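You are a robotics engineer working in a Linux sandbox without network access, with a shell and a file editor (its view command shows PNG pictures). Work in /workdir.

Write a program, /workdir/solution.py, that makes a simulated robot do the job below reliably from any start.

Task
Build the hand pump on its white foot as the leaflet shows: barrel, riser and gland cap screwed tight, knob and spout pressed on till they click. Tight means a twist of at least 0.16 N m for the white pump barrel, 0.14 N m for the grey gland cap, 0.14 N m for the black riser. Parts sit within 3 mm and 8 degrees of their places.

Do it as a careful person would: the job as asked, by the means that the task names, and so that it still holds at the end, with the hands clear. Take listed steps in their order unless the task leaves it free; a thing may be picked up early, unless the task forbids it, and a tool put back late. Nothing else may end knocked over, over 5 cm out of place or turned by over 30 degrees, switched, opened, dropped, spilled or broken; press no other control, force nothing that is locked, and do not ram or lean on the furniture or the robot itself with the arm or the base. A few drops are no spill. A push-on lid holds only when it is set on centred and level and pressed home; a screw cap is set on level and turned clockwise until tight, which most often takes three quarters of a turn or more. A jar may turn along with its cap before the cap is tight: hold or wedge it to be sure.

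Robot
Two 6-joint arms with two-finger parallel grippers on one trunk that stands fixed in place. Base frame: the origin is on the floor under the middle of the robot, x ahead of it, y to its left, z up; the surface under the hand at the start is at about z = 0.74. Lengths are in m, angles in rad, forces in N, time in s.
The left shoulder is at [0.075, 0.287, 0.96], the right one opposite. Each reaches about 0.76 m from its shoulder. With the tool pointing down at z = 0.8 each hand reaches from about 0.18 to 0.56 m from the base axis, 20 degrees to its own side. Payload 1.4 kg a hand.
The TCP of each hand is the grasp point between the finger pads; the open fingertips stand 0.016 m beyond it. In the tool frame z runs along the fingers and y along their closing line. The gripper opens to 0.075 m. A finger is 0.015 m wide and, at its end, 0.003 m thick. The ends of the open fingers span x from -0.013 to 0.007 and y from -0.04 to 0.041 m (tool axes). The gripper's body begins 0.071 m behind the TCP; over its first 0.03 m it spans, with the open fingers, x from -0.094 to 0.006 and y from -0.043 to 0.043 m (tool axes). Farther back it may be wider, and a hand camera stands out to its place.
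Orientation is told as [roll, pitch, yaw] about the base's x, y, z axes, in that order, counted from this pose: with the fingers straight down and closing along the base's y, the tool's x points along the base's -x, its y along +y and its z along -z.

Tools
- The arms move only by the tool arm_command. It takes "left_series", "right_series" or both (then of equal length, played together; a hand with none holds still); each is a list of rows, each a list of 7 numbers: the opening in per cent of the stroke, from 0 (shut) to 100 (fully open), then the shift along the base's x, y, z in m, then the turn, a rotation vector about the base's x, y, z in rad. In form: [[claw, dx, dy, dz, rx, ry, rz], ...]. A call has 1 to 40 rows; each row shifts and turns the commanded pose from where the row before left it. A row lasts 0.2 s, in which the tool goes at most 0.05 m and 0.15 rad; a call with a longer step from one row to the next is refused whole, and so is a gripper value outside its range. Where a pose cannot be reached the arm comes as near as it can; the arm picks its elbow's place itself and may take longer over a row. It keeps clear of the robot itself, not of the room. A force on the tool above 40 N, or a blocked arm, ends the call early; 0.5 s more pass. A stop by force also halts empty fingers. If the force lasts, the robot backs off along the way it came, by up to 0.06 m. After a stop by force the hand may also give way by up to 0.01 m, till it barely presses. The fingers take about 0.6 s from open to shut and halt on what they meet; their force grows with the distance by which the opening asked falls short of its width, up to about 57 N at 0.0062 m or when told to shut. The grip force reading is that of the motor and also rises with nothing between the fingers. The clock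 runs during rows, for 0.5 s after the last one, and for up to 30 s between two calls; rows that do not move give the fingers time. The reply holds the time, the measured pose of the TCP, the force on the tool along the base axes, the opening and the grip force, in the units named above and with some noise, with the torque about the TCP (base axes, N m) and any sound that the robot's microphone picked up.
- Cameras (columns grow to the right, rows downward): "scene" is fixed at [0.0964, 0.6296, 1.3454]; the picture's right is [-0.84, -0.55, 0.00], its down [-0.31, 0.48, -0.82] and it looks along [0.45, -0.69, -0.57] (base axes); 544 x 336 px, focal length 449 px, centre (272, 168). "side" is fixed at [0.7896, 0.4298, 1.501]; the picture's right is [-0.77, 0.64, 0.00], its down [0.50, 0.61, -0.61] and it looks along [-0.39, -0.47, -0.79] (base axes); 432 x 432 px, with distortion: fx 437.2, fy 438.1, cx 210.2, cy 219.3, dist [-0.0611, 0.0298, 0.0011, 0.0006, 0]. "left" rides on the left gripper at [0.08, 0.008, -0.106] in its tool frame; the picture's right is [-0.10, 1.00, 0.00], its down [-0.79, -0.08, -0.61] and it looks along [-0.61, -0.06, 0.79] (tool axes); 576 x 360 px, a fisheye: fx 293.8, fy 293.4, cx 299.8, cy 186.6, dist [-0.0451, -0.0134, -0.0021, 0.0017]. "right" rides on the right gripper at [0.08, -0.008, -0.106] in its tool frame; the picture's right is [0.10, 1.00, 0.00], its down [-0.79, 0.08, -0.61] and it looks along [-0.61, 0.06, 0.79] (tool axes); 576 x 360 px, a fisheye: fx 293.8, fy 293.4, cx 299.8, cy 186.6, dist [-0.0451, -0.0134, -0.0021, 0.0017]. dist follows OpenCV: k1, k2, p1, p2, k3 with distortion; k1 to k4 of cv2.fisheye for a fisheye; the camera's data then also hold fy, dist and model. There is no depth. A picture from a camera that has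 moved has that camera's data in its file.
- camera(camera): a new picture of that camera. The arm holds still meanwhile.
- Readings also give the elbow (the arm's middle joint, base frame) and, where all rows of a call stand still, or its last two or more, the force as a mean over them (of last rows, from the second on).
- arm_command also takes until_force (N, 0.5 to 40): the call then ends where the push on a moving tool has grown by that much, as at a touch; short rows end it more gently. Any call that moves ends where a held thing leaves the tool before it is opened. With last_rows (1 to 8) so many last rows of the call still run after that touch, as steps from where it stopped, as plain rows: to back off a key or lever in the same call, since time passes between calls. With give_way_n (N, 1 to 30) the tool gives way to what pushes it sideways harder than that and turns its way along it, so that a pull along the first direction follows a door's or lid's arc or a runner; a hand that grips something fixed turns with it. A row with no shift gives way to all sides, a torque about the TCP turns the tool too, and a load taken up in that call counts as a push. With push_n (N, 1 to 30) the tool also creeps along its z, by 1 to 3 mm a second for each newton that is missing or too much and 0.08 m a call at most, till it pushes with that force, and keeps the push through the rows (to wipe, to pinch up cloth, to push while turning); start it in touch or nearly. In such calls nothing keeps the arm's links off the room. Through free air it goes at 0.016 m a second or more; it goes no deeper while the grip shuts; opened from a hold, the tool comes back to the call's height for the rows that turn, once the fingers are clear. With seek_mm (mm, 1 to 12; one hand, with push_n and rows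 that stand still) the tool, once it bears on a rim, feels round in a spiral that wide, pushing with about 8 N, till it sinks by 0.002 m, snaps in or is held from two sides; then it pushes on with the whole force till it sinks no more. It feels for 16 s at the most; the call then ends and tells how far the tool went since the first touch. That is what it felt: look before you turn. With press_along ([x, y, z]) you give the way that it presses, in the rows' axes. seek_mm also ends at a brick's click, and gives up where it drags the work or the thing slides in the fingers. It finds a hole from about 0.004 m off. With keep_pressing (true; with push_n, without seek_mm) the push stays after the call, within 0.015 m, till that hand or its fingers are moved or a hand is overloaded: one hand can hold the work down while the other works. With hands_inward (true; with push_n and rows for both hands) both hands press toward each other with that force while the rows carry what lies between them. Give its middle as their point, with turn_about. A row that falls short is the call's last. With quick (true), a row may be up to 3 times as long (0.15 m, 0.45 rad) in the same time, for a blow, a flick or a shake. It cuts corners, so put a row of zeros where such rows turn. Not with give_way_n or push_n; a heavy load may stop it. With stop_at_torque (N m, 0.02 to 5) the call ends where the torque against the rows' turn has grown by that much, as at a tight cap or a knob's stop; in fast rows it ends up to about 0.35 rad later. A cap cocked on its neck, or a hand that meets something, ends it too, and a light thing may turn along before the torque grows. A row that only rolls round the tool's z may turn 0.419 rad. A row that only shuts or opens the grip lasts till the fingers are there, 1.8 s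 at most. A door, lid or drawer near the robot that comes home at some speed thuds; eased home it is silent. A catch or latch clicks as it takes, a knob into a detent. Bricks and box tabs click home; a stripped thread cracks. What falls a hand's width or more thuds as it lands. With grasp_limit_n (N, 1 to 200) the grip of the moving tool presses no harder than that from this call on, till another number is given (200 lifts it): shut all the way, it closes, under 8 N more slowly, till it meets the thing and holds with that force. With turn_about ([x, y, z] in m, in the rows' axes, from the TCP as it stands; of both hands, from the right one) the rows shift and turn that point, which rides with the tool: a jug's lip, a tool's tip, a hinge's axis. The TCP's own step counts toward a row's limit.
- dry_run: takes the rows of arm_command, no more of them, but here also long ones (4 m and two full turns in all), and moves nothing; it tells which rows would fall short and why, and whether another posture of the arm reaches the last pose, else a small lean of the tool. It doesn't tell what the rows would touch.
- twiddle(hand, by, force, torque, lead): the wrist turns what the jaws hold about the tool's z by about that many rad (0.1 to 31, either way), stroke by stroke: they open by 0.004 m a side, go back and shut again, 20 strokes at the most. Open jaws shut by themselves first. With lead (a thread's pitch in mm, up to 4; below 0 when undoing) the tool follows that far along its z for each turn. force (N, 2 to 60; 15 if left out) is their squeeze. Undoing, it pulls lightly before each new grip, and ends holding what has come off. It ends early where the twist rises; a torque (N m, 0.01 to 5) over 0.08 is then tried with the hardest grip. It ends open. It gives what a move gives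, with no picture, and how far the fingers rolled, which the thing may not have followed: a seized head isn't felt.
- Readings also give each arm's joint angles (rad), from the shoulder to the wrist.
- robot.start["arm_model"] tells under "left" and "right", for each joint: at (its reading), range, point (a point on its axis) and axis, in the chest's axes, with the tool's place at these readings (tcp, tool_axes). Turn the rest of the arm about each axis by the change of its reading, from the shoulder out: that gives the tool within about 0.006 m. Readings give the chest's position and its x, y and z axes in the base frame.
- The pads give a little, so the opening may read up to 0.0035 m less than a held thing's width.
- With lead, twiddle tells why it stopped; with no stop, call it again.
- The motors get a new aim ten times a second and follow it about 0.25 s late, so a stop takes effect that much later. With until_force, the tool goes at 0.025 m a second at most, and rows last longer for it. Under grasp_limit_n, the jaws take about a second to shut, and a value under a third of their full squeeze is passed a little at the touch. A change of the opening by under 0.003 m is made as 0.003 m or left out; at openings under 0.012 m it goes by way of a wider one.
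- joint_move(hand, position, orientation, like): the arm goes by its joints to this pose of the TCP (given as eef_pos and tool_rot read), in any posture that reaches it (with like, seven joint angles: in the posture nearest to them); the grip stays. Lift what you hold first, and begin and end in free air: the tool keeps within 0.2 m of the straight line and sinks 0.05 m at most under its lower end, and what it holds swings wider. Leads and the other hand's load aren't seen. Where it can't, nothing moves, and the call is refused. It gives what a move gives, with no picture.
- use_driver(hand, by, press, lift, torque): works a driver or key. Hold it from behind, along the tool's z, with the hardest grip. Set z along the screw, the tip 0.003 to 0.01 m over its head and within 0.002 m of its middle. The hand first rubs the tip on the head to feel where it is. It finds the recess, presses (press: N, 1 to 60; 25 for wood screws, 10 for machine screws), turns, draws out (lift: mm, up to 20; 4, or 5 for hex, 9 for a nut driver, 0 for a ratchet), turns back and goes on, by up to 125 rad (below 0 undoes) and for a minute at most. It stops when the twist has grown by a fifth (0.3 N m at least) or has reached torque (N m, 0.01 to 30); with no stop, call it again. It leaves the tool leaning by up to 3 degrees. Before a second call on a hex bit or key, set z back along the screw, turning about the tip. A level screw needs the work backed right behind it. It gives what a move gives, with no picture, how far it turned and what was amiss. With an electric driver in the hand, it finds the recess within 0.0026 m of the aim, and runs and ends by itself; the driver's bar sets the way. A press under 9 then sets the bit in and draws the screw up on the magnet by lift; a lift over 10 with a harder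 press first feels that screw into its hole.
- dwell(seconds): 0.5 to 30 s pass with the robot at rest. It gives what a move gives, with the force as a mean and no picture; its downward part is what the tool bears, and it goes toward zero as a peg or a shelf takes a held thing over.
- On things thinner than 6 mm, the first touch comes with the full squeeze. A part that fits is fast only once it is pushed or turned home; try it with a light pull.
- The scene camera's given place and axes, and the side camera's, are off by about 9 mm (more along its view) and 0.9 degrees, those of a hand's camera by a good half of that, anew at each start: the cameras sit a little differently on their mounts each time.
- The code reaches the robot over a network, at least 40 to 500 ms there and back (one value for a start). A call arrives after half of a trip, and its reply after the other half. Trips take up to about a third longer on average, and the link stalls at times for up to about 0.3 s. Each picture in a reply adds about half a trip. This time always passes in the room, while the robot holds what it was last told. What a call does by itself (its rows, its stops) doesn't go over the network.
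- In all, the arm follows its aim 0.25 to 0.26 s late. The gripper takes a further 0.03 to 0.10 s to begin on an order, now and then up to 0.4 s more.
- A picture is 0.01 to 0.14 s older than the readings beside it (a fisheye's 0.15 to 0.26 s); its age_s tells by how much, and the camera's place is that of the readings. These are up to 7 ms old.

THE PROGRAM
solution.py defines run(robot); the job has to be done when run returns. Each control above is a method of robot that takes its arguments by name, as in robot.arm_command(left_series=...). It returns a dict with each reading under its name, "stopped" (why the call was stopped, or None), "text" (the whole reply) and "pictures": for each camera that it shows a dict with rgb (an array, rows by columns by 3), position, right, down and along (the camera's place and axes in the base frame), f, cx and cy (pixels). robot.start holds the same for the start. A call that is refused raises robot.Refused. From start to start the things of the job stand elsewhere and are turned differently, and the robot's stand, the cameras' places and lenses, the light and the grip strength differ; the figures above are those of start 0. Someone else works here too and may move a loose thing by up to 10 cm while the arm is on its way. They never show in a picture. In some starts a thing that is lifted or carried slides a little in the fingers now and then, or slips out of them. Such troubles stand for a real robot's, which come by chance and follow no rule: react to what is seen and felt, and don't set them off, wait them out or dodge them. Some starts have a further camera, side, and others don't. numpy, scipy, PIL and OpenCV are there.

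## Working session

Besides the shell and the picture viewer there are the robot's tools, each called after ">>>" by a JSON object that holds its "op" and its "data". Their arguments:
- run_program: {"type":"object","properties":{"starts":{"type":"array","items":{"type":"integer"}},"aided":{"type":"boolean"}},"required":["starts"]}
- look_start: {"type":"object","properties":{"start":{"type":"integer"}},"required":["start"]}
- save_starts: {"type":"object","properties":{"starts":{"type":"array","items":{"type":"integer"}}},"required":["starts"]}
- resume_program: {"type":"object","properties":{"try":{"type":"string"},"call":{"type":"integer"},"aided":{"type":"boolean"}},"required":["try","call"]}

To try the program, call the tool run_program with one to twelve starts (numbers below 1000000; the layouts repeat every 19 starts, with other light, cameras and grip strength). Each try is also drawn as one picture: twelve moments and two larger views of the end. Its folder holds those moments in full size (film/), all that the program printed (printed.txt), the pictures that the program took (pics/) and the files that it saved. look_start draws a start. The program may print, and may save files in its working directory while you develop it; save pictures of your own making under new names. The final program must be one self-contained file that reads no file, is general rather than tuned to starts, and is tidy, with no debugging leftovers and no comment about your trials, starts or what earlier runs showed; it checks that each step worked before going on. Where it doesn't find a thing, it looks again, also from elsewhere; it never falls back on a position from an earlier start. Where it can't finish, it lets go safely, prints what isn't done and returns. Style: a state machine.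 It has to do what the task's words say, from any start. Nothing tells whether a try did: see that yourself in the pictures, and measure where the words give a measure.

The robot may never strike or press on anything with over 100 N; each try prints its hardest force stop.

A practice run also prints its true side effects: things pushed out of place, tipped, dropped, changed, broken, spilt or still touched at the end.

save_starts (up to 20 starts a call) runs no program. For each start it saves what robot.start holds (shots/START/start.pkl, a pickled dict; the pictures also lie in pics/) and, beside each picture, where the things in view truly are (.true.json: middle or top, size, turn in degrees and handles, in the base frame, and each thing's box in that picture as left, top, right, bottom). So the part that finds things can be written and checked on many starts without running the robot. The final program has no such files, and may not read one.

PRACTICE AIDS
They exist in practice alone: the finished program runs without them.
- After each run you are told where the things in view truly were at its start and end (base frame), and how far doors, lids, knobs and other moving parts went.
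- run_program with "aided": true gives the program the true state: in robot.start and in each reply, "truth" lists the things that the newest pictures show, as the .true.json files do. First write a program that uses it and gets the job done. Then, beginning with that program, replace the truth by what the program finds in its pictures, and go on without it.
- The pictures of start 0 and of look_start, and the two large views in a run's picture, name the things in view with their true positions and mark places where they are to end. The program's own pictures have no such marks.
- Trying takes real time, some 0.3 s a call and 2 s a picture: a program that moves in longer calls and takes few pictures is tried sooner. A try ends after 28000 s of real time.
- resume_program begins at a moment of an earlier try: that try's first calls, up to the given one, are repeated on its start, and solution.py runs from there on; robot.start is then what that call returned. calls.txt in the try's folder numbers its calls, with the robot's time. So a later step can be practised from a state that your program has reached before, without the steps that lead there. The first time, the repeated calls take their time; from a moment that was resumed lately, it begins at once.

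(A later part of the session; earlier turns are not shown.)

```bash
cd /workdir && wc -l src/*.py && cat src/80_job.py
```

```text
   146 src/10_geometry.py
   205 src/20_shapes.py
   111 src/25_models.py
    74 src/27_parts.py
   187 src/30_vision.py
    76 src/40_arm.py
   286 src/45_motion.py
    86 src/50_foot.py
   116 src/55_colours.py
   143 src/60_finding.py
   396 src/70_bench.py
   368 src/75_planning.py
   439 src/80_job.py
  2633 total
# ---------------------------------------------------------------------------- the job

# Offsets at which to try a hole, along and across the camera's line of sight.
PECKS = MM * np.array([(0, 0), (0, 0), (2, 0), (-2, 0), (4, 0), (-4, 0), (1, 1.5), (-1, -1.5), (1, -1.5), (-1, 1.5),
                       (3, 1.3), (-3, -1.3), (3, -1.3), (-3, 1.3), (6, 0), (-6, 0)])


class Job:
    """The state machine. Each state is a method that returns the next one; a step that fails
    raises Trouble, which leads to the state recover."""
    PATIENCE = 15  # troubles with one part
    CARRY_GRIP, FULL_GRIP = 38, 200  # limits of the grip's force
    HOME_FORCE = 33  # a push that takes any click joint home
    PART_WEIGHT = 0.25
    TIGHT = 0.26  # the twist to tighten to, in N m, with a margin for the joints' friction
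    SLIP_TWIST = 0.55  # the twist at which the fingers are to slip, which spares the thread
    PITCH = 2.5 * MM

    def __init__(self, robot):
        self.robot, self.bench = robot, Bench(robot)
        self.todo, self.made_way = list(PARTS), set()
        # Before the barrel stands, all later parts have a turn, for those that it would shut in have to be moved.
        place = PARTS.index(BARREL)
        self.turns = [(part, []) for part in PARTS[:place] + PARTS[:place:-1] + PARTS[place:]]
        self.part = self.outlook = self.grasps = self.start = self.legs = self.arm = None
        self.taken = self.reach = None  # the reach that took the part; the one that the fingers are in
        self.progress = None  # on its seat the part is "set on", "turned", "fast" or "spinning"
        self.troubles, self.plans = [], 0

    def run(self):
        state = self.survey
        while state:
            try:
                state = state()
            except (Trouble, self.robot.Refused, ValueError) as trouble:
                self.troubles.append(str(trouble))
                state = self.recover if len(self.troubles) < self.PATIENCE + 5 else None
        if self.todo:
            print(f"Not done: {', '.join(part.name for part in self.todo)}. Last trouble: {self.troubles[-1]}.")

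    # ---- finding and taking a part

    def survey(self):
        self.bench.survey()
        return self.next_part

    def next_part(self):
        """A part whose turn comes before the earlier ones are built in is at most moved aside."""
        if not self.turns:
            return self.finish
        self.part, reserved = self.turns.pop(0)
        self.outlook = self.bench.foresee(PARTS[:PARTS.index(self.part)], reserved)
        self.grasps, self.progress, self.troubles, self.plans, self.legs = Grasps(self.part), None, [], 0, []
        return self.locate

    def locate(self):
        """Finds the part where it isn't known. The more went wrong, the more a sighting has to show."""
        if self.part not in self.bench.loose:
            self.progress = None
            if not self.bench.hunt(self.part, Bench.SURE + 0.025 * max(len(self.troubles) - 1, 0)):
                raise Trouble("it wasn't found")
        return self.plan

    def plan(self):
        bench, outlook = self.bench, self.outlook
        self.start = taking_stand(bench, self.grasps, bench.loose[self.part].pose)
        if outlook.coming and not (outlook.reserved or shut_in(self.start, outlook)):
            return self.next_part
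        if not (outlook.coming or self.progress):
            first = [(other, way) for other, way in in_the_way(self.start) if (other, self.part) not in self.made_way]
            if first:
                self.made_way |= {(other, self.part) for other, _ in first}
                self.turns[:0] = [*first, (self.part, [])]
                return self.next_part
        if not self.route(self.start.taking()):
            bench.lose(self.part)
            self.grasps.daring = min(self.grasps.daring + 2 * MM, 6 * MM)
            raise Trouble("no grasp takes it to its place")
        return self.approach

    def approach(self):
        """Goes near the part and makes sure of how it lies, before the fingers go round it."""
        bench, part, leg = self.bench, self.part, self.legs[0]
        view = self.draw_near(self.start.grasp(leg.hand, leg.kind))
        bench.review(view, without=part)
        old, bodies = self.start.pose, bench.bodies(without=part)
        same = measure(part, [view], old, resting(2 * MM, 2 * DEG), bodies, (7, 5, 3, 2, 2))
        moved = align(part, [view], old, bodies)
        new = moved if moved.merit > same.merit + 0.1 else same
        if new.merit < (0.2 if self.troubles else 0.33):
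            bench.lose(part)
            raise Trouble("it is no longer there")
        bench.loose[part], self.start.pose = new, new.pose
        return self.pick if self.start.allows(leg.hand, leg.kind) else self.plan

    def pick(self):
        bench, part, leg = self.bench, self.part, self.legs[0]
        reach = self.reach = self.start.grasp(leg.hand, leg.kind)
        arm, grasp = reach.arm, inverse(self.start.pose) @ reach.tool
        self.go_in(reach, 0.5)
        view = bench.look(arm)
        prior = spread([2 * MM, 2 * MM, MM], [0.7 * DEG, 0.7 * DEG, 2 * DEG])
        fit = fit_pose(part.shape, [view], self.start.pose, prior, (7, 5, 3, 2, 2), bench.bodies(without=part))
        if fit.support * min(1, 0.3 + colour_share(part, view, fit.pose, [])) < 0.25:
            raise Trouble("it moved away")
        pose = arm.correction(view) @ fit.pose
        if not arm.gets_to(pose @ grasp, 5 * MM):
            raise Trouble("the fingers didn't get round it")
        self.close_on(reach, self.FULL_GRIP if self.progress else self.CARRY_GRIP)
        hold = Hold(part, arm, inverse(arm.tool) @ pose, arm.width)
        hold.centre()
        del bench.loose[part]
        bench.handled.add(part)
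        arm.lag.load(self.PART_WEIGHT)
        if self.progress:
            self.draw_off(arm, pose)
        bench.hold, self.taken, self.reach, self.progress = hold, reach, None, None
        arm.straight(shifted(arm.tool, 45 * MM * unit(UP + 0.3 * reach.way)), step=7 * MM)
        self.check_hold()
        return self.carry

    def carry(self):
        """Plans anew for the grasp that the hand has in fact."""
        hold = self.bench.hold
        self.grasps.adopt(hold)
        taken = np.full((2, len(self.grasps.costs)), np.inf)
        taken[HANDS.index(hold.arm.hand), 0] = 0
        if not self.route(taken):
            self.note("it can't be put anywhere as it is held")
            return self.put_back
        return self.set_in if self.legs[0].goal.seat else self.set_down

    # ---- putting it in

    def set_down(self):
        """Leaves the part on the table, to be taken anew."""
        bench, hold, stand = self.bench, self.bench.hold, self.legs[0].goal
        arm, reach = hold.arm, stand.grasp(hold.arm.hand, 0)
        pose = reach.tool @ hold.pose
        view = self.hover(shifted(pose, 30 * MM * UP))
        if view is None:
            return self.carry
        tool = arm.correction(view) @ pose @ inverse(hold.pose)
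        if not arm.gets_to(shifted(tool, 6 * MM * UP), 7 * MM, step=3 * MM):
            bench.ground.inside[norm(bench.ground.cells - pose[:3, 3]) < hold.part.shape.height] = False
            raise Trouble("something is in the way on the table")
        arm.straight(shifted(tool, -3 * MM * UP), step=2 * MM, free=False)
        arm.straight(arm.tool, free=False)
        bench.loose[hold.part] = Sighting(stand.rest.pose @ inverse(stand.pose) @ pose, resting(2 * MM, 3 * DEG))
        self.let_go(reach)
        return self.next_part if self.outlook.coming else self.plan

    def put_back(self):
        """Lowers the part where it was taken, however it sits in the fingers now."""
        bench, hold, reach = self.bench, self.bench.hold, self.taken
        lowest = apply(reach.tool @ hold.pose, hold.part.skin)[:, 2].min()
        tool = shifted(reach.tool, max(0, TABLE_Z - lowest) * UP)
        bench.travel(hold.arm, hold.arm.model.joints(shifted(tool, 40 * MM * UP))[0])
        hold.arm.straight(tool, free=False)
        bench.traces[hold.part] = tool[:3, 3]
        self.let_go(reach)
        return self.recover

    def set_in(self):
        """Lines the part up over its seat and lowers it. Where it bears on a rim, it is lifted and
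        tried again a little to the side."""
        bench, hold, part = self.bench, self.bench.hold, self.part
        arm, reach = hold.arm, self.legs[0].goal.grasp(hold.arm.hand, 0)
        seat = frame((reach.tool @ hold.pose)[:3, :3], apply(bench.foot, part.seat))
        wary = bool(self.troubles) or not part.round
        view = self.hover(shifted(seat, (part.entry + 18 * MM) * UP), from_aside=wary)
        if view is None:
            return self.carry
        lowest, correction, arm.clicked = bench.lowest_hold(seat, reach.opening), arm.correction(view), False
        tool = correction @ seat @ inverse(hold.pose)
        sight = unit((seat[:3, 3] - view.eye) * [1, 1, 0])

        def offset():
            return (arm.tool @ hold.pose - tool @ hold.pose)[:3, 3]

        def passes(rim, aside):
            above = arm.settle(shifted(tool, aside + (rim + 5 * MM) * UP), -UP, hold.pose[:3, 3])
            arm.straight(shifted(above, -11 * MM * UP), start=above, free=False)
            if offset()[2] > rim - 3 * MM:
                arm.push([shifted(above, (offset()[2] - rim - 5 * MM) * UP)] * 3, seat[:3, 3], 4)
            self.feel_hold()
            return offset()[2] < rim - 3 * MM and (rim > part.rims[-1] or goes_home(rim))

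        def goes_home(rim):
            arm.straight(shifted(tool, offset() * [1, 1, 0] + lowest * UP), free=False)
            if part.joint != "loose" or offset()[2] > lowest + 2.8 * MM:
                arm.push([arm.tool] * 3, seat[:3, 3], 4)
            if offset()[2] <= lowest + 2.8 * MM:
                return True
            if offset()[2] < rim - 5.5 * MM or part.joint == "loose":
                raise Trouble("it doesn't go all the way in")
            arm.straight(shifted(arm.tool, 7 * MM * UP), free=False)
            return False

        pecks = PECKS[:None if wary else 8] @ [sight, np.cross(UP, sight)]
        for rim, host in zip(part.rims, HOSTS[part]):
            middle = bench.sight_opening(view, host)
            if not any(passes(rim, middle + peck) for peck in pecks):
                raise Trouble("it doesn't go in")
        bench.built[part], self.reach = shifted(seat, offset()[2] * UP), reach
        self.progress = "fast" if arm.clicked and part.joint == "click" else "set on"
        if part.joint == "click" and part.round:
            return self.press
        self.let_go(reach)
        return self.verify

    def press(self):
        """Presses the part on, harder and harder till it clicks."""
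        seat = self.bench.seat(self.part)
        reach = self.reach or self.reach_seated(seat, -DEG, self.part.perch)[0]
        arm, reach.arm.clicked = reach.arm, False
        self.close_on(reach, self.FULL_GRIP)
        tool = arm.tool
        for force in range(10, 46, 5):
            arm.push([tool] * 2, seat[:3, 3], force)
            if arm.clicked or self.progress == "fast" or arm.reply[f"{arm.hand}_force"][2] > self.HOME_FORCE:
                self.progress = "fast"
                break
        self.bench.built[self.part] = seat
        self.let_go(reach)
        return self.verify

    def screw(self):
        """Turns the part in strokes till the twist has grown by enough over that of a free stroke."""
        bench, part = self.bench, self.part
        seat = bench.seat(part)
        height = np.clip(bench.built[part][2, 3] - seat[2, 3], 0, part.perch)
        reach, turns = self.reach_seated(seat, -105 * DEG, height)
        arm, centre = reach.arm, seat[:3, 3]
        free = [list(self.stroke(reach, turns, centre, 0))]
        tight, self.progress = False, "turned"
        while not tight and len(free) * -turns[-1] < 2 * np.pi * (part.perch / self.PITCH + 2):
            arm.glide(reach.turned(centre, np.linspace(turns[-1], 0, 3 * len(turns))))
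            self.close_on(reach, self.SLIP_TWIST / (0.62 * reach.width))
            twists = []
            for twist, usual in zip(self.stroke(reach, turns, centre, 4), np.median(free, axis=0)):
                twists.append(twist)
                tight = twist - usual > self.TIGHT
                if tight:
                    break
            free.append(twists)
            arm.straight(arm.tool, free=False)
            arm.open(reach.opening)
            sunk = min(height, self.PITCH * -turns[-1] / (2 * np.pi))
            height, reach.tool = height - sunk, shifted(reach.tool, -sunk * UP)
        arm.glide(reach.turned(centre, np.linspace(turns[len(twists)], 0, 3 * len(turns))))
        bench.built[part], self.progress = seat, "fast" if tight else "spinning"
        self.let_go(reach)
        return self.verify

    def swivel(self):
        """Turns the spout toward its heading, which can only be done before it has clicked."""
        bench, pose = self.bench, self.bench.built[self.part]
        reach, turns = self.reach_seated(pose, difference(bench.seat(self.part), pose)[5])
        self.close_on(reach, self.CARRY_GRIP)
        self.progress = "turned"
        for _ in self.stroke(reach, turns, pose[:3, 3], 0):
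            pass
        turn = difference(reach.arm.tool, reach.tool)[5]
        bench.built[self.part], reach.way = pose @ frame(rot_z(turn)), rot_z(turn) @ reach.way
        self.let_go(reach)
        return self.verify

    def verify(self):
        """Looks how the part sits, from more sides where in doubt, and goes on by what it lacks.
        One that leans, or has dropped past its thread, is taken off and set in anew."""
        bench, part, fast = self.bench, self.part, self.progress == "fast"
        seat, views = bench.seat(part), [bench.look(self.arm)]
        lowest = part.perch * (self.progress == "set on") - 4.5 * MM
        for steepness in (0.6, 0.8, 0.4, None):
            sighting = bench.sight_built(part, views)
            height, turn = difference(sighting.pose, seat)[[2, 5]]
            seen, lean = sighting.merit > 0.33, angle_between(sighting.pose[:3, 2], UP)
            level = seen and lean < 5 * DEG and lowest < height < part.perch + 2.5 * MM
            home = level and height < 2.5 * MM
            if not steepness or (home if fast else level) and len(views) > 1:
                break
            views += bench.look_at(apply(seat, UP * part.shape.height), steepness=steepness, unlike=views)
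        bench.built[part] = sighting.pose
        aside = not part.round and abs(turn) > (6.5 if fast else 4) * DEG
        if home and not aside and (fast or part.joint == "loose"):
            bench.built[part] = seat
            self.todo.pop(0)
            return self.next_part
        if not level or self.progress != "set on":
            self.note("it isn't home")
        if part.joint == "screw" and (fast or level and self.progress != "spinning"):
            return self.screw
        if part.joint == "click" and level and not (aside and fast):
            return self.swivel if aside else self.press
        bench.lose(part)
        if seen:
            bench.loose[part] = sighting
        return self.locate

    # ---- trouble and the end

    def note(self, trouble):
        self.troubles.append(trouble)
        if len(self.troubles) > self.PATIENCE:
            raise Trouble(trouble)

    def recover(self):
        """Gets the hand clear, and goes back to the first step that is in doubt. When patience is
        at an end, the part is laid down and the work ends."""
        bench, arm, reach = self.bench, self.arm, self.reach
        patient = self.part and len(self.troubles) <= self.PATIENCE
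        if self.legs:
            self.grasps.shun(self.legs[0].kind)
        if reach:
            self.let_go(reach)
        elif bench.hold:
            arm.follow([arm.q], free=False, hold=4)
            if arm.width > 0.5 * bench.hold.width:
                arm.straight(shifted(arm.tool, 25 * MM * UP), step=6 * MM)
                self.check_hold()
                return self.carry if patient and len(self.troubles) % 3 else self.put_back
            bench.traces[self.part], bench.hold = arm.tool[:3, 3], None
            arm.lag.load(0)
            arm.open(self.taken.opening)
            seat = bench.seat(self.part)
            if norm((arm.tool - seat)[:2, 3]) < 40 * MM and not self.outlook.coming:
                bench.built[self.part], self.progress = seat, "set on"
        if self.part and self.outlook.coming and len(self.troubles) > 2:
            return self.next_part
        if not patient:
            return self.finish
        return self.verify if self.part in bench.built else self.locate

    def finish(self):
        for arm in self.bench.arms.values():
            self.bench.park(arm)

    # ---- moves that the states share

    def route(self, taken):
        """Plans the legs, given what each grasp costs to begin with. Returns whether there are any."""
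        self.plans += 1
        if self.plans > 4 * self.PATIENCE:
            raise Trouble("it doesn't get any nearer to its place")
        self.legs = plan_route(self.outlook, self.grasps, taken)[0]
        return bool(self.legs)

    def draw_near(self, reach):
        """Takes the hand to the outer end of a reach. Returns the picture from there."""
        bench, outside = self.bench, reach.outside()
        arm = self.arm = bench.turn_to(reach.arm.hand)
        q = arm.model.joints(outside)[0]
        wide = bench.room(arm, outside[None], q[None], Arm.STROKE, bench.bodies())[0] > 8 * MM
        arm.opening = Arm.STROKE if wide else reach.opening
        bench.travel(arm, q)
        return bench.look(arm)

    def go_in(self, reach, share):
        """Lines the open fingers up outside, and takes them in till this share of the way is left."""
        arm = reach.arm
        arm.open(reach.opening)
        if norm(np.cross(arm.tool[:3, 3] - reach.tool[:3, 3], reach.way)) > 2 * MM:
            arm.settle(reach.outside(), -reach.way, tolerance=2 * MM)
        if not arm.gets_to(reach.outside(share), 7 * MM, step=5 * MM):
            raise Trouble("the fingers met something")

    def close_on(self, reach, force):
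        reach.arm.grip(force)
        if not -5 * MM < reach.arm.width - reach.width < 8 * MM:
            raise Trouble("the fingers missed it")

    def draw_off(self, arm, pose):
        """Draws the part straight up off its seat. If it holds, it is still built in."""
        clear = shifted(arm.tool, self.part.entry * UP)
        for force in (0, 15, 30):
            arm.push([arm.tool] * 3, pose[:3, 3], -force)
            if arm.straight(clear, free=False) < 6 * MM:
                return
        self.bench.built[self.part], self.progress = pose, "turned"
        raise Trouble("it doesn't come off")

    def let_go(self, reach):
        arm = reach.arm
        arm.straight(arm.tool, free=False)
        arm.open(reach.opening)
        arm.lag.load(0)
        self.bench.hold, self.reach = None, reach
        arm.straight(shifted(arm.tool, STANDOFF * reach.way), step=6 * MM)
        self.reach = None

    def feel_hold(self):
        hold = self.bench.hold
        if hold.arm.width < 0.5 * hold.width:
            raise Trouble("it slipped out")

    def check_hold(self, from_aside=False):
        """Looks whether the part is still in the fingers, and how it sits there. The hand's own
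        camera tells little about depth; the other hand can make up for that."""
        bench, arm = self.bench, self.bench.hold.arm
        self.feel_hold()
        views = [bench.look(arm)]
        if from_aside:
            views += bench.look_at(bench.hold.body().pose[:3, 3], (0.17, 0.32), 0.45, views)
            bench.turn_to(arm.hand)
        bench.sight_hold(views)
        return views[0]

    def hover(self, pose, from_aside=False):
        """Carries the part to this pose. Returns the picture from there, or None if the part sits
        so differently in the fingers that the plan has to be made anew."""
        hold = self.bench.hold
        before = hold.pose
        self.bench.travel(hold.arm, hold.arm.model.joints(pose @ inverse(before))[0])
        view = self.check_hold(from_aside)
        slide = difference(hold.pose, before)
        return view if norm(slide[:3]) < 3.5 * MM and norm(slide[3:]) < 4 * DEG else None

    def reach_seated(self, pose, angle, height=0.0):
        """Puts open fingers round the part on its seat, so that they can turn it through the angle
        or some of it. Returns that reach and the turns that it allows."""
        reach, turns = plan_stroke(self.bench, self.grasps, pose, angle)
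        reach.tool = shifted(reach.tool, height * UP)
        view = self.draw_near(reach)
        self.reach = reach
        reach.tool = reach.arm.correction(view) @ reach.tool
        self.go_in(reach, 0)
        return reach, turns

    def stroke(self, reach, turns, centre, force):
        """Turns the hand about the vertical through the centre, and yields the twist after each step."""
        for start, end in zip(turns, turns[1:]):
            if not reach.arm.push(reach.turned(centre, np.linspace(start, end, 5)[1:]), centre, force):
                raise Trouble("the hand was stopped in a stroke")
            yield reach.arm.twist_about(centre)


def run(robot):
    Job(robot).run()
```

```bash
cd /workdir && grep -n "out o" runs/049_start186/log.txt runs/049_start204/log.txt | cut -c1-700; cat src/45_motion.py
```

```text
runs/049_start186/log.txt:214:[716]   STOP ['left hand out of reach, approached as far as the arm can: row 11 (row 11: the arm would meet the other arm; short by 0.01 m and 0.035 rad)']
runs/049_start204/log.txt:223:[711]   STOP ['left hand out of reach, approached as far as the arm can: row 16 (row 16: the arm would meet the other arm; short by 0.02 m and 0.035 rad)']
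# ---------------------------------------------------------------------------- moving the arms

class ArmModel:
    """Where the tool truly is for given readings, learned from sights of the foot.

    Its values come in sixes: the pose of the arm's base, the joints' zeros, their give under
    gravity, their backlash, and the seat of the gripper."""
    USUAL = np.concatenate([np.zeros(6), [0, -0.015, 0, 0.03, 0, 0], [0, 0.0015, 0.0015, 0.012, 0.012, 0],
                            [0.001, 0, -0.001, -0.001, 0, 0], np.zeros(6)])
    SPREAD = np.concatenate([[0.03, 0.03, 0.004, 0.003, 0.003, 0.08], [0.005, 0.03, 0.03, 0.04, 0.04, 0.06],
                             [1e-5, 0.001, 0.001, 0.008, 0.008, 1e-5], np.full(6, 0.0025),
                             np.full(3, 0.0015), np.full(3, 0.008)])
    SCATTER = np.diag(np.repeat([0.6 * MM, 0.2 * DEG], 3) ** 2)

    def __init__(self, hand):
        self.hand = hand
        self.values, self.doubt = self.USUAL.copy(), np.diag(self.SPREAD ** 2)
        self.mount = frame()
        self.sights = []

    def terms(self, q, trailing, values):
        offsets = (values[..., 6:12] + values[..., 12:18] * gravity_torques(self.hand, q)
                   + values[..., 18:24] * trailing)
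        return twist(values[..., :6]), offsets, twist(values[..., 24:])

    def tool(self, q, trailing=0.0, values=None):
        base, offsets, seat = self.terms(q, trailing, self.values if values is None else values)
        return base @ arm_chain(self.hand, q + offsets)[0] @ seat

    def joints(self, tool, trailing=0.0, rough=False):
        """The readings at which the tool is truly at these poses, and their margins. The rough
        ones, for planning, go by the torques of a usual posture."""
        base, _, seat = self.terms(np.zeros(6), 0.0, self.values)
        q, margin = solve_joints(self.hand, inverse(base) @ tool @ inverse(seat))
        if rough:
            q = q - self.values[6:12] - self.values[12:18] * [0, 6.5, 5.2, 0.4, 0, 0]
        else:
            q = q - self.terms(q - self.values[6:12], trailing, self.values)[1]
        bend = q[..., 2] - FOREARM_CRANK
        limits = np.minimum(q - JOINT_LOW, JOINT_HIGH - q).min(axis=-1)
        return q, np.minimum(np.minimum(limits, 1.5 * (0.985 - np.cos(np.maximum(bend, 0)))), margin + 0.04)

    def camera(self, q, trailing):
        """The camera's poses, and how they change with each value."""
        poses = self.tool(q, trailing, self.values + 1e-5 * np.eye(31, 30, -1)[:, None]) @ self.mount
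        return poses[0], 1e5 * difference(poses[1:], poses[0]).transpose(1, 2, 0)

    def expect(self, q, trailing):
        """The camera's pose at these readings and its covariance."""
        poses, slopes = self.camera(q[None], trailing[None])
        return poses[0], slopes[0] @ self.doubt @ slopes[0].T + self.SCATTER

    def learn(self, q, trailing, camera, covariance):
        self.sights.append((q, trailing, camera, np.linalg.inv(covariance + self.SCATTER)))
        q, trailing, seen, weights = (np.array(x) for x in zip(*self.sights))
        for first_round in (True, False, False):
            poses, slopes = self.camera(q, trailing)
            miss = difference(seen, poses)
            trust = 1 / (1 + np.einsum("ni,nij,nj->n", miss, weights, miss) / 20)
            if first_round:
                trust[-1] = 1
            weighted = slopes.transpose(0, 2, 1) @ weights * trust[:, None, None]
            self.doubt = np.linalg.inv((weighted @ slopes).sum(axis=0) + np.diag(self.SPREAD ** -2))
            self.values += self.doubt @ (np.einsum("nij,nj->i", weighted, miss)
                                         - (self.values - self.USUAL) / self.SPREAD ** 2)


class Lag:
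    """Friction makes each joint trail its aim, the more so under load. This Kalman filter learns by
    how much. Its values: each joint's friction, how that grows under gravity, the offset of the
    commanded pose, the weight and the two moments that make the hand sag, and the weight it holds."""
    USUAL = np.array([7.5, 8, 10.5, 13.5, 12, 13, 0, 1.7, 1.3, 6, 4, 0, 0, 0, 0, 0, 0, 0, 300, 0, 0, 0]) / 1000
    SPREAD = np.array([2, 2, 2, 2, 2, 2, 0, 0.4, 0.3, 2, 1, 0, 1, 1, 1, 3, 3, 3, 400, 30, 30, 0]) / 1000
    SCATTER = np.diag(np.array([0.0013, 0.003, 0.004, 0.004, 0.0025, 0.0025]) ** 2)
    DRIFT = np.diag(np.concatenate([np.zeros(12), np.repeat([0.1 * MM, 0.0004], 3), np.zeros(4)]) ** 2)

    def __init__(self, hand):
        self.hand, self.values, self.doubt = hand, self.USUAL.copy(), np.diag(self.SPREAD ** 2)

    def terms(self, q, ways):
        slopes, axes = jacobian(self.hand, q), arm_chain(self.hand, q)[0][:3, :3]
        offsets = np.linalg.solve(slopes.T @ slopes + 1e-4 * np.eye(6), slopes.T)
        weights = np.array([[*UP, 0, 0, 0], [0, 0, 0, *np.cross(axes[:, 0], UP)], [0, 0, 0, *np.cross(axes[:, 2], UP)],
                            [*UP, 0, 0, 0]])
        return np.hstack([np.diag(ways), np.diag(ways * abs(gravity_torques(self.hand, q))),
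                          offsets[:, :3], offsets[:, 3:] @ axes, (weights @ slopes / STIFFNESS).T])

    def load(self, weight):
        """Sets the weight in the hand, as far as it is known."""
        self.doubt[-1] = self.doubt[:, -1] = 0
        self.values[-1], self.doubt[-1, -1] = weight, weight ** 2

    def lead(self, q, ways):
        """How far the aim has to be ahead for the joints to move in these ways at q."""
        return self.terms(q, ways) @ self.values

    def learn(self, q, ways, lead):
        self.doubt = self.doubt + self.DRIFT
        terms = self.terms(q, ways)
        miss, expected = lead - terms @ self.values, terms @ self.doubt @ terms.T + self.SCATTER
        surprise = max(1.0, miss @ np.linalg.solve(expected, miss) / 15)
        gain = self.doubt @ terms.T @ np.linalg.inv(expected + (surprise ** 2 - 1) * self.SCATTER)
        self.values = self.values + gain @ miss
        self.doubt = self.doubt - gain @ terms @ self.doubt


class Arm:
    """One arm with its gripper and camera. Its joints are springs, so it presses by aiming past."""
    STROKE = 0.075
    RUN_UP = np.array([0.009, 0.014, 0.016, 0.02, 0.02, 0.02])
    GRAIN = np.repeat([0.1 * MM, 0.01 * DEG], 3)  # the robot rounds its rows to this

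    def __init__(self, robot, hand):
        self.robot, self.hand, self.model, self.lag = robot, hand, ArmModel(hand), Lag(hand)
        self.ways = np.ones(6)
        self.opening, self.clicked = self.STROKE, False
        self.read(robot.start)
        self.aim, self.command = self.q, self.reading

    def read(self, reply):
        self.reply = reply
        roll, pitch, yaw = reply[f"{self.hand}_tool_rot"]
        self.reading = frame(rot_z(yaw) @ rot_y(pitch) @ rot_x(roll) @ TOOL_DOWN, reply[f"{self.hand}_eef_pos"])
        self.q = solve_joints(self.hand, self.reading)[0]
        self.width = reply[f"{self.hand}_gripper_width"]
        self.clicked |= any(sound in reply["text"].partition("heard")[2] for sound in ("snap", "click"))

    @property
    def trailing(self):
        return np.tanh((self.q - self.aim) / 0.003)

    @property
    def tool(self):
        return self.model.tool(self.q, self.trailing)

    def bodies(self):
        return gripper_bodies(self.tool, self.width)

    def parking(self):
        """The joint angles at which the arm waits, high up and off to its side."""
        return self.model.joints(tilted_tool((0.32, 0.37 * SIDE[self.hand], 1.03), 0, 12 * DEG))[0]

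    def detours(self, q):
        """These joint angles, and others near them with the hand swung up, raised or drawn back."""
        tool, swing = self.model.tool(q), np.outer([0.1, 0.22, 0.35, 0.5, 0.7], [0, -1, 0, 0.7, 0, 0])
        moved, margins = self.model.joints(shifted(tool, np.array([0.06 * UP, 0.14 * UP, -0.06 * tool[:3, 2]])))
        return [q, *np.clip(q + swing, JOINT_LOW + 0.05, JOINT_HIGH - 0.05), *moved[margins > 0.05]]

    def links(self, q):
        """Points along the wrist and the forearm."""
        points = arm_chain(self.hand, q)[1]
        shares = np.array([[0, 0, 1], [0, 1, 0], [0.25, 0.75, 0], [0.5, 0.5, 0], [0.75, 0.25, 0], [1, 0, 0]])
        return apply(twist(self.model.values[:6]), shares @ points[..., 2:5, :])

    def send(self, aims=(), opening=None, hold=2, **options):
        """Plays one row to each of the aims, or more where they lie far apart, then rows that
        stand still. Returns whether all of them ran."""
        if opening is not None:
            self.opening = min(opening, self.STROKE)
        path = [self.aim]
        for aim in aims:
            count = int(abs(aim - path[-1]).max() / 0.14) + 1
            while True:
                piece = np.linspace(path[-1], aim, count + 1)
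                poses = arm_chain(self.hand, piece)[0]
                steps = difference(poses[1:], poses[:-1])
                if norm(steps[:, :3]).max() < 0.04 and norm(steps[:, 3:]).max() < 0.13:
                    break
                count += 1
            path += list(piece[1:])
        rows = []
        for pose in arm_chain(self.hand, np.array(path[1:] + path[-1:] * hold))[0]:
            step = np.rint(difference(pose, self.command) / self.GRAIN) * self.GRAIN
            self.command = nudged(self.command, step)
            rows.append([100 * self.opening / self.STROKE, *step.tolist()])
        for first in range(0, len(rows), 40):
            self.read(self.robot.arm_command(**{f"{self.hand}_series": rows[first:first + 40]}, **options))
            if self.reply["stopped"] or "out of reach" in self.reply["text"]:
                self.anchor()
                return False
        self.aim = path[-1]
        return True

    def anchor(self):
        """Makes the pose that the arm has the commanded one, as a stop leaves that in doubt."""
        self.aim, self.command = self.q, self.reading
        position, orientation, like = (list(self.reply[f"{self.hand}_{name}"])
                                       for name in ("eef_pos", "tool_rot", "joint angles"))
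        self.read(self.robot.joint_move(hand=self.hand, position=position, orientation=orientation, like=like))

    def follow(self, path, wrench=None, free=True, **options):
        """Takes the joints along a path, aiming ahead by their lag and by what it takes to bear on
        the work with a wrench: a force and a torque about the TCP. A joint turns round only for a
        move that counts. Moves through free air teach the lag."""
        aims, furthest = [], self.q
        for q in path:
            self.ways = np.where((q - furthest) * self.ways < -0.002, -self.ways, self.ways)
            furthest = np.where((q - furthest) * self.ways > 0, q, furthest)
            push = 0 if wrench is None else wrench @ jacobian(self.hand, q) / STIFFNESS
            aims.append(np.clip(q + push + self.lag.lead(q, self.ways), JOINT_LOW + 0.004, JOINT_HIGH - 0.004))
        done = self.send(aims, **options)
        if done and free and wrench is None:
            self.lag.learn(self.q, self.ways, self.aim - self.q)
        return done

    def run(self, path, **options):
        """A quick move through these joint angles, eased at its end."""
        last = path[-1] - (path[-2] if len(path) > 1 else self.q)
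        ease = min(1.0, 0.1 / (abs(last).max() + 1e-9))
        return self.follow([*path[:-1], *(path[-1] - last * ease * share for share in (0.8, 0.35, 0.1, 0))], **options)

    def glide(self, tools, **options):
        """A slow move with a row to each of the true tool poses."""
        path, margins = self.model.joints(np.array(tools), -self.ways)
        if margins.min() < min(0.025, self.model.joints(self.tool)[1] - 0.01):
            raise Trouble("the arm doesn't reach there")
        return self.follow(path, **options)

    def straight(self, tool, start=None, step=4 * MM, **options):
        """A slow, straight move. Returns by how much the TCP misses its end."""
        start = self.tool if start is None else start
        way = difference(tool, start)
        count = int(max(norm(way[:3]), 0.1 * norm(way[3:])) / step) + 1
        self.glide(nudged(start, way * np.linspace(0, 1, count + 1)[1:, None]), **options)
        return norm(self.tool[:3, 3] - tool[:3, 3])

    def gets_to(self, tool, tolerance, **options):
        """A straight move, made again if it misses by much. Returns whether it ends within the tolerance."""
        return self.straight(tool, **options) < 0.6 * tolerance or self.straight(tool) < tolerance

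    def settle(self, tool, onward, point=(0, 0, 0), tolerance=0.8 * MM, tries=4):
        """Brings a point of the tool to its place with a short run-up of all joints, again and again
        while friction leaves it off to a side. Returns the pose that it took to get there."""
        point, goal = np.array(point), tool
        for attempt in range(tries):
            end, back = self.model.joints(np.array([goal, shifted(goal, -16 * MM * onward)]), -self.ways)[0]
            way = np.copysign(np.maximum(abs(end - back), self.RUN_UP), end - back)
            onset = np.copysign(0.0025, way)
            self.follow([end - way] * 3 + [end - share * (way - onset) for share in (1, 0.66, 0.33, 0)])
            miss = apply(self.tool, point) - apply(tool, point)
            if norm(miss - onward * (miss @ onward)) < tolerance * (1 + 0.25 * attempt) or attempt == tries - 1:
                return goal
            goal = shifted(goal, -0.4 * miss)

    def push(self, tools, point, force, **options):
        """Goes through these poses while it bears down on a point with a force."""
        down = -force * UP
        wrench = np.concatenate([down, np.cross(point - tools[-1][:3, 3], down)])
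        return self.glide(tools, wrench=wrench, **options)

    def twist_about(self, point):
        """The torque that the work puts on the hand about the vertical through a point."""
        force, torque = (np.array(self.reply[f"{self.hand}_{name}"]) for name in ("force", "torque"))
        return (torque + np.cross(self.tool[:3, 3] - point, force))[2]

    def grip(self, force):
        self.send(opening=0.0, grasp_limit_n=force)

    def open(self, width):
        self.send(opening=width)

    def picture(self):
        return View(self.robot.camera(camera=self.hand)["pictures"][self.hand])

    def find_mount(self):
        """Learns how the camera sits, from the outline of the open fingers in a few pictures."""
        views = [self.picture() for _ in range(2)]
        given = inverse(self.reading) @ views[0].pose
        for view in views:
            view.pose = given
        fits = [fit_pose(FingerOutline(self.width), views, frame(place=given[:3, 2] * depth), spread(5 * MM, 0.3 * DEG),
                         (20, 14, 8, 5, 3, 2, 2), expected=frame(), pivot=given[:3, 3])
                for depth in (-8 * MM, 0, 8 * MM)]
        self.model.mount = inverse(max(fits, key=lambda fit: fit.support).pose) @ given

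    def correction(self, view):
        """What takes the places in a view, just taken, to those that the arm has to go to."""
        return self.tool @ self.model.mount @ inverse(view.pose)

    def view(self):
        """A picture placed by the arm's model, with the gripper masked out."""
        view = self.picture()
        view.pose, view.doubt = self.model.expect(self.q, self.trailing)
        view.usable &= ~view.silhouette(self.bodies()[:2 * len(FINGER)], 2)
        view.usable[298:, 88:512] = False
        return view
```

```bash
cd /workdir && cat src/70_bench.py
```

```text
# ---------------------------------------------------------------------------- the work place

@dataclass
class Hold:
    """A part in a hand, with its pose in the tool's frame."""
    part: Part
    arm: Arm
    pose: np.ndarray
    width: float

    def body(self):
        return Body(self.part.shape, self.arm.tool @ self.pose)

    def core(self):
        """Where the part's centre line passes between the pads, and its direction there."""
        point, direction = self.part.shape.core(apply(inverse(self.pose), UP * 6 * MM))
        return apply(self.pose, point), self.pose[:3, :3] @ direction

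    def centre(self):
        """Moves the part into the plane midway between the fingers, as their shutting does."""
        pivot, axis = self.core()
        self.pose = shifted(turned_about(self.pose, pivot, rot_between(axis, axis * [1, 0, 1])), pivot * [0, -1, 0])


class Bench:
    """What is known of the work place, and the ways to look at it and to move through it."""
    SURE, LIKELY = 0.5, 0.44  # merits of a sighting
    PACE, CARRYING_PACE = 0.13, np.repeat([0.03, 0.06], 3)  # joint angles in a row; a part that slips shouldn't fly
    # High poses from which a hand looks for the foot: x, y to its own side, heading and tilt in degrees.
    LOOKOUTS = ([(0.42, 0.28, 0, 15), (0.42, 0.08, -15, 20), (0.44, 0.14, -45, 25)],
                [(0.44, 0.3, 20, 25), (0.33, 0.12, -15, 10), (0.4, 0.0, -35, 25)])
    SWEEP = [(x, y, 0) for x in (-0.11, 0.12) for y in (0, 0.16, -0.16, 0.32, -0.32)]

    def __init__(self, robot):
        self.arms = {hand: Arm(robot, hand) for hand in HANDS}
        self.palettes = {hand: Palette() for hand in HANDS}
        self.random = np.random.default_rng(1)
        self.foot = self.ground = self.hold = None
        self.loose, self.built, self.traces, self.handled = {}, {}, {}, set()
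        self.surveyed, self.charted, self.coming, self.reserved = [], [], [], []

    def bodies(self, without=None):
        """The foot and the parts on it and on the table."""
        poses = {**{part: sighting.pose for part, sighting in self.loose.items()}, **self.built}
        parts = [Body(part.shape, pose) for part, pose in poses.items() if part is not without]
        return [Body(FOOT, self.foot), *parts, *self.coming]

    def seat(self, part, turn=0.0):
        return self.foot @ frame(rot_z(np.pi + turn), part.seat)

    def foresee(self, parts, reserved):
        """The same work place, but as if these parts also stood on their seats, and with some
        bodies near which nothing is to be laid down."""
        later = copy(self)
        later.reserved = reserved
        later.coming = [Body(part.shape, self.seat(part)) for part in parts if part not in self.built]
        return later

    def lose(self, part):
        """A part isn't where it was."""
        pose = self.built.pop(part) if part in self.built else self.loose.pop(part).pose
        self.traces[part] = apply(pose, part.shape.middle)

    # ---- room to move

    def distance(self, points, bodies):
        """How far points are from the bodies and all else but the table, as far as that matters.
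        Till the table is mapped, all that is low or near the leaflet counts as taken."""
        if self.ground.field is None:
            beyond_foot = apply(inverse(self.foot), points)[..., 0]
            nearest = np.minimum(points[..., 2] - TABLE_Z - 0.09, 0.4 * (0.17 - beyond_foot))
        else:
            nearest = self.ground.distance(points) - 2 * MM
        nearest = np.minimum(nearest, 40 * MM + LINK_GIRTH)
        for body in bodies:
            near = norm(points - body.middle) < body.shape.bound + 50 * MM
            nearest[near] = np.minimum(nearest[near], body.distance(points[near]))
        return nearest

    def room(self, arm, tools, q, widths, bodies):
        """For poses of an arm: how far it stays from everything but the table, and from the table."""
        points, links = gripper_points(tools, widths), arm.links(q)
        room = np.min([(self.distance(points, bodies) - SKIN_GIRTH).min(axis=-1), trunk_room(arm.hand, q),
                       self.distance(links, bodies).min(axis=-1) - 0.6 * LINK_GIRTH], axis=0)
        return room, (points[..., 2] - TABLE_Z - SKIN_GIRTH / 2).min(axis=-1)

    def apart(self, arm, tools, q):
        """For poses of an arm: how far it stays from the other one."""
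        other = self.arms[OTHER[arm.hand]]
        palm = np.array([(0, 0, -0.02), (-0.05, 0, -0.07), (0, 0, -0.08), (0.08, 0, -0.115)])
        mine = np.concatenate([apply(tools, palm), arm.links(q)], axis=-2)
        others = np.vstack([apply(other.tool, palm), other.links(other.q)])
        return norm(mine[..., None, :] - others).min(axis=(-1, -2)) - 0.125

    def path_room(self, arm, q):
        """How far the arm and what it holds stay from all things, along joint angles q."""
        tools, bodies = arm.model.tool(q), self.bodies()
        rooms = [*self.room(arm, tools, q, max(arm.width, arm.opening), bodies), self.apart(arm, tools, q) + 20 * MM]
        if self.hold and self.hold.arm is arm:
            load = apply(tools @ self.hold.pose, self.hold.part.skin[::7])
            rooms += [self.distance(load, bodies).min(axis=-1), load[..., 2].min(axis=-1) - TABLE_Z]
        elif self.hold:
            rooms.append(self.hold.body().distance(gripper_points(tools, arm.width)).min(axis=-1) - 15 * MM)
        return np.min(rooms, axis=0)

    def travel(self, arm, goal):
        """Takes an arm to these joint angles, by the least detour that leaves it room."""
        options = []
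        ways = [np.array([arm.q, first, last, goal]) for first, last in product(arm.detours(arm.q), arm.detours(goal))]
        for corners in sorted(ways, key=lambda way: abs(way[[1, 2]] - way[[0, 3]]).max(axis=1).sum()):
            path = np.vstack([corners[0], *subdivided(corners, 0.025), corners[-1]])
            room = np.minimum(self.path_room(arm, path), 30 * MM)
            wanted = np.min([room[end] - 4 * MM + 0.12 * abs(path - path[end]).max(axis=1) for end in (0, -1)], axis=0)
            if (room > np.minimum(wanted - 14 * MM, 8 * MM)).all():
                options.append(((np.minimum(wanted, 28 * MM) - room).max(), len(options), corners))
                if options[-1][0] <= 0.1 * MM * len(options):
                    break
        if not options:
            raise Trouble("no free way for the arm")
        pace = self.CARRYING_PACE if self.hold and self.hold.arm is arm else self.PACE
        if not arm.run(subdivided(min(options)[2], pace) or [goal]):
            raise Trouble("the arm was stopped on its way")

    def park(self, arm):
        goal = arm.parking()
        if abs(goal - arm.q).max() > 0.15:
            if self.ground:
                self.travel(arm, goal)
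            else:
                arm.run([goal])

    def turn_to(self, hand):
        """Gives the table over to one arm."""
        self.park(self.arms[OTHER[hand]])
        return self.arms[hand]

    # ---- looking

    def look(self, arm):
        """Takes a picture, and learns from it what there is to learn about the arm and the table."""
        view = arm.view()
        view.blockers = self.arms[OTHER[arm.hand]].bodies()[-len(GRIPPER_BODY):]
        if self.hold:
            view.blockers.append(self.hold.body())
        if self.foot is None:
            pose = search_foot(view)
            if pose is None:
                return view
            self.foot = frame(rot_z(np.arctan2(pose[1, 0], pose[0, 0])), (*pose[:2, 3], TABLE_Z))
            self.ground = Ground(self.foot)
        view.sighted = sight_foot(arm, view, self.foot, self.bodies()[1:])
        if view.sighted and not self.built:
            self.palettes[arm.hand].learn(view, self.foot, self.bodies()[1:])
        if self.ground.field is not None:
            self.take_in(arm, view)
        return view

    def take_in(self, arm, view):
        self.palettes[arm.hand].sort(view)
        if np.trace(view.doubt[:3, :3]) < (5 * MM) ** 2:
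            self.ground.carve(view)

    def viewpoints(self, arm, target, distances, count=2500):
        """Safe poses of an arm, as joint angles and eyes, from which its camera sees the target."""
        def draw(low, high):
            return self.random.uniform(low, high, count)

        heading = np.arctan2(*(target - arm_base(arm.hand))[1::-1]) + draw(-1, 1)
        turns = tilted_tool(np.zeros(3), heading, draw(-10, 60) * DEG)[:, :3, :3] @ rot_z(draw(-1.2, 1.2))
        lean = draw(14, 32) * DEG
        sights = unit(np.stack([-np.sin(lean), draw(-0.2, 0.2), np.cos(lean)], axis=1)) * draw(*distances)[:, None]
        tools = frame(turns, target - (turns @ (arm.model.mount[:3, 3] + sights)[..., None])[..., 0])
        q, margin = arm.model.joints(tools, rough=True)
        tools, q = tools[margin > 0.08][:400], q[margin > 0.08][:400]
        safe = self.path_room(arm, q) > 30 * MM if len(q) else []
        return q[safe], (tools @ arm.model.mount)[safe, :3, 3]

    def look_at(self, target, distances=(0.17, 0.28), steepness=0.85, unlike=()):
        """A list with a picture of a place from as near as may be, from about this steeply above
        it and across the given views; it is empty where no camera gets there. A hand that holds
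        a part stays where it is."""
        holder, options = self.hold and self.hold.arm, []
        for arm in self.arms.values():
            for q, eye in zip(*self.viewpoints(arm, target, distances)) if arm is not holder else ():
                way = unit(eye - target)
                novelty = min([norm(np.cross(way, unit(view.eye - target))) for view in unlike] + [1])
                options.append((2 * abs(way[2] - steepness) + 5 * norm(eye - target) - 1.5 * novelty
                                + 0.15 * abs(q - arm.q).max(), arm, q, eye))
        around = target + circle(5) * 12 * MM + UP * 10 * MM
        bodies = [body for body in self.bodies() if body.distance(target) > 5 * MM]
        bodies += holder.bodies() if holder else []

        def hidden(eye):
            return np.max([body.hides(around, eye, MM) for body in bodies] + [[0] * 5], axis=0).mean()

        options = [(cost + 2 * hidden(eye), arm, q)
                   for cost, arm, q, eye in sorted(options, key=lambda option: option[0])[:25]]
        for _, arm, q in sorted(options, key=lambda option: option[0])[:4]:
            with suppress(Trouble):
                self.travel(arm if holder else self.turn_to(arm.hand), q)
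                return [self.look(arm)]
        return []

    def survey(self):
        """Finds the foot, calibrates both arms on it, and maps the table with the parts on it."""
        for arm in self.arms.values():
            self.park(arm)
        taken = []
        for lookouts, arm in product(self.LOOKOUTS, self.arms.values()):
            if not arm.model.sights:
                taken += self.survey_with(arm, lookouts)
        if not all(arm.model.sights for arm in self.arms.values()):
            raise Trouble("the white foot wasn't found")
        for arm, view, q, trailing in taken:
            if not view.sighted:
                view.pose, view.doubt = arm.model.expect(q, trailing)
            self.take_in(arm, view)
            self.surveyed.append(view)
        for part in (STRAINER, INLET_VALVE, OUTLET_VALVE, KNOB, BARREL, PLUNGER, CAP, RISER, SPOUT):
            for sighting in search_part(part, self.surveyed, self.ground, self.bodies())[:1]:
                self.loose[part] = sighting
                if sighting.merit < self.SURE:
                    self.lose(part)
        self.charted = self.bodies()
        self.ground.update(self.surveyed, self.charted)
        for view in self.surveyed:
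            view.slope_x = view.slope_y = view.strokes = None

    def survey_with(self, arm, lookouts):
        """Has one arm look for the foot from high up, then at the foot from where that teaches most,
        then at its half of the table. Returns the views with the arm's state at each."""
        side, taken = SIDE[arm.hand], []

        def look_from(q=None):
            with suppress(Trouble):
                if q is not None:
                    self.travel(arm, q)
                taken.append((arm, self.look(arm), arm.q, arm.trailing))

        self.turn_to(arm.hand)
        for x, y, heading, tilt in lookouts:
            arm.run([arm.model.joints(tilted_tool((x, y * side, 0.935), heading * side * DEG, tilt * DEG))[0]])
            if not taken:
                arm.find_mount()
            look_from()
        if not arm.model.sights:
            arm.run([arm.parking()])
            return []
        q, _ = self.viewpoints(arm, apply(self.foot, FOOT.middle), (0.2, 0.34))
        slopes = arm.model.camera(q, 0 * q)[1] if len(q) else None
        for _ in range(min(6, len(q))):
            doubts = slopes @ arm.model.doubt @ slopes.transpose(0, 2, 1) + 3 * ArmModel.SCATTER
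            best = np.linalg.slogdet(doubts)[1].argmax()
            slopes[best] = 0
            look_from(q[best])
        for x, y in ((0.14, 0.04), (0.12, 0.25), (-0.08, 0.25), (-0.13, 0.06)):
            target = apply(self.foot, np.array([x, y * side, 0]))
            q, eyes = self.viewpoints(arm, target, (0.24, 0.34))
            if len(q):
                look_from(q[unit(eyes - target)[:, 2].argmax()])
        return taken

    def search_near(self, part, views, spot):
        """Sightings of a loose part near a spot. One that was in hand may have fallen onto the foot."""
        bodies = self.bodies()
        found = search_part(part, views, self.ground, bodies, spot)
        if part in self.handled and bodies[0].distance(spot) < 70 * MM and not (found and found[0].merit > 0.6):
            for level in FOOT.levels:
                found += search_part(part, views, self.ground, bodies, spot, level)
            for guess in best_first(found)[:3]:
                if len(views) > 1 and 0.1 < guess.merit < 0.6:
                    leaning = search_leaning(part, views[-3:], guess.pose, bodies, part.shape.middle, -8 * MM, 12 * MM)
                    found += [replace(sighting, merit=sighting.merit - 0.06) for sighting in leaning]
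        return best_first(found)

    def inspect(self, part, place):
        """The best sighting of a part in two close looks at a place; one that is mostly hidden counts
        less. If the part was elsewhere when the table was mapped, it can't be where something bulky stands."""
        close = self.look_at(place, steepness=0.95)
        close += self.look_at(place, steepness=0.7, unlike=close)
        found, bodies = self.search_near(part, close, place), self.bodies()
        bulky = self.ground.bulky(bodies) & any(body.shape is part.shape for body in self.charted)
        for sighting in found:
            points = apply(sighting.pose, part.skin[::3])
            shown = max(view.shows(points, bodies).mean() for view in close)
            sighting.merit *= ramp(shown, 0.1, 0.7) * (bulky[self.ground.index(points)].mean() < 0.5)
        return best_first([Sighting(None, None), *found])[0]

    def hunt(self, part, enough):
        """Looks for a loose part: first where it was last, then all over the table, till a sighting
        has enough merit. Returns whether it was found."""
        spots, views, places, best = apply(self.foot, np.array(self.SWEEP)), [], [], Sighting(None, None)
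        if part in self.traces:
            trace = np.array([*self.traces[part][:2], TABLE_Z])
            spots = [trace, trace, *sorted(spots, key=lambda spot: norm(spot - trace))]
        for spot in spots:
            views += self.look_at(spot, (0.22, 0.32), unlike=views[-1:])
            for guess in self.search_near(part, views, spot)[:2]:
                middle = apply(guess.pose, part.shape.middle)
                if guess.merit > 0.22 and all(norm(middle - place) > 30 * MM for place in places):
                    places.append(middle)
                    best = best_first([best, self.inspect(part, middle)])[0]
            if best.merit > enough:
                break
        if best.merit > self.LIKELY:
            self.loose[part] = best
            self.charted.append(Body(part.shape, best.pose))
            self.ground.update(self.surveyed, self.charted)
        return part in self.loose

    def review(self, view, without=None):
        """Follows loose parts that are no longer where they were."""
        for part, sighting in list(self.loose.items()):
            bodies, points = self.bodies(without=part), apply(sighting.pose, part.skin[::9])
            middle = points.mean(axis=0)
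            if part is without or norm(middle - view.eye) > 0.33 or view.shows(points, bodies).mean() < 0.7:
                continue
            merit = measure(part, [view], sighting.pose, resting(1.5 * MM, 2 * DEG), bodies).merit
            if merit < 0.3:
                found = search_part(part, [view], self.ground, bodies, middle)
                if found and found[0].merit > max(0.45, merit + 0.25):
                    self.loose[part] = found[0]
                elif colour_share(part, view, sighting.pose, bodies) < 0.25:
                    self.lose(part)

    def sight_hold(self, views):
        """Measures how the part sits in the fingers, from the picture of the hand that holds it and
        any of the other hand. A pose far from the known one has to fit clearly better."""
        hold, shape = self.hold, self.hold.part.shape
        to_tool = hold.arm.model.mount @ inverse(views[0].pose)
        bodies = [Body(body.shape, to_tool @ body.pose) for body in self.bodies()]
        views = [copy(view) for view in views]
        for view in views:
            view.pose = to_tool @ view.pose
            view.blockers = [] if view is views[0] else gripper_bodies(frame(), hold.arm.width)
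        (pivot, axis), closing = hold.core(), np.array([0.0, 1.0, 0.0])
        axes = np.stack([np.cross(closing, axis), closing, axis], axis=1)
        prior = spread([1.2 * MM, 0.5 * MM, 1.2 * MM], [0.8 * DEG, 2 * DEG, 3 * DEG], axes) / len(views) ** 2
        shifts = np.mgrid[-6:7:1.5, 0:1, -15:16:1.5].reshape(3, -1).T * MM @ axes.T
        others = np.vstack([shifted(turned_about(hold.pose, pivot, rot_y(turn)), shifts)
                            for turn in np.arange(-24, 25, 3) * DEG])
        slid = others[outline_scores(shape, views, hold.pose, others, bodies).argmax()]
        starts = [(hold.pose, 0.0), (slid, 0.08 if len(views) == 1 else 0.0)]
        if len(views) > 1 and hold.part.round:
            starts += [(turned_about(hold.pose, pivot, rot(axes[:, 0] * turn * DEG)), 0.07)
                       for turn in (-24, -12, 12, 24)]
        fits = [(fit_pose(shape, views, start, prior, (5, 3, 2, 2), bodies, pivot=pivot), margin)
                for start, margin in starts]
        best, _ = max([(fit, margin) for fit, margin in fits if fit.count >= 0.6 * fits[0][0].count],
                      key=lambda option: option[0].support - option[1])
        if best.support > 0.35:
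            hold.pose = best.pose
        return best.support

    def lowest_hold(self, seat, opening):
        """The height above its seat to which the hand can take the part and still open."""
        hold = self.hold
        heights = hold.part.perch + np.arange(0.5, 7.6) * MM
        tools = shifted(seat, heights[:, None] * UP) @ inverse(hold.pose)
        q = hold.arm.model.joints(tools)[0]
        room = np.minimum(*(self.room(hold.arm, tools, q, width, self.bodies())[0] for width in (hold.width, opening)))
        return heights[np.argmax(room >= min(MM, room.max()))]

    def sight_opening(self, view, host):
        """How far to the side of its place the top of a built part shows in this view."""
        if host is None:
            return np.zeros(3)
        pose, top = self.built[host], UP * host.skin[:, 2].max()
        play = spread(0.3 * MM, (2 if host is PLUNGER else 0.2) * DEG)
        prior = np.linalg.inv(np.linalg.inv(play) + view.doubt_at(pose[:3, 3]))
        fit = fit_pose(host.shape, [view], pose, prior, (6, 4, 3, 2, 2), self.bodies(without=host), pivot=pose[:3, 3])
        seen = fit.pose if fit.support > 0.4 else pose
        return (apply(seen, top) - apply(self.foot, host.seat)) * [1, 1, 0]

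    def sight_built(self, part, views):
        """Measures a part on its seat, or caught above it, be it level or leaning."""
        pose, bodies = frame(self.built[part][:3, :3], apply(self.foot, part.seat)), self.bodies(without=part)
        if not part.round:
            fine = frame(rot_z(np.arange(-14, 15, 2) * DEG))
            sectors = pose @ frame(rot_z(np.arange(12) * 30 * DEG))
            scores = np.array([outline_scores(part.shape, views, sector, sector @ fine, bodies) for sector in sectors])
            scores[0] *= 1.1
            sector, step = np.unravel_index(scores.argmax(), scores.shape)
            pose = sectors[sector] @ fine[step]
        prior = spread([0.7 * MM, 0.7 * MM, 2 * MM], [1.5 * DEG, 1.5 * DEG, 8 * DEG])
        found = [measure(part, views, shifted(pose, UP * height), prior, bodies, (5, 3, 2, 2))
                 for height in np.arange(-4 * MM, part.entry + 2 * MM, 4 * MM)]

        def worth(sighting):
            return sighting.merit * min(1, sighting.count / max(found[1].count, 1)) ** 0.5

        level = max(found, key=worth)
        if level.merit > self.SURE:
            return level
        leaning = max(search_leaning(part, views, pose, bodies, 10 * MM * UP, 0, part.entry + 4 * MM), key=worth)
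        return leaning if worth(leaning) > worth(level) + 0.1 else level
```

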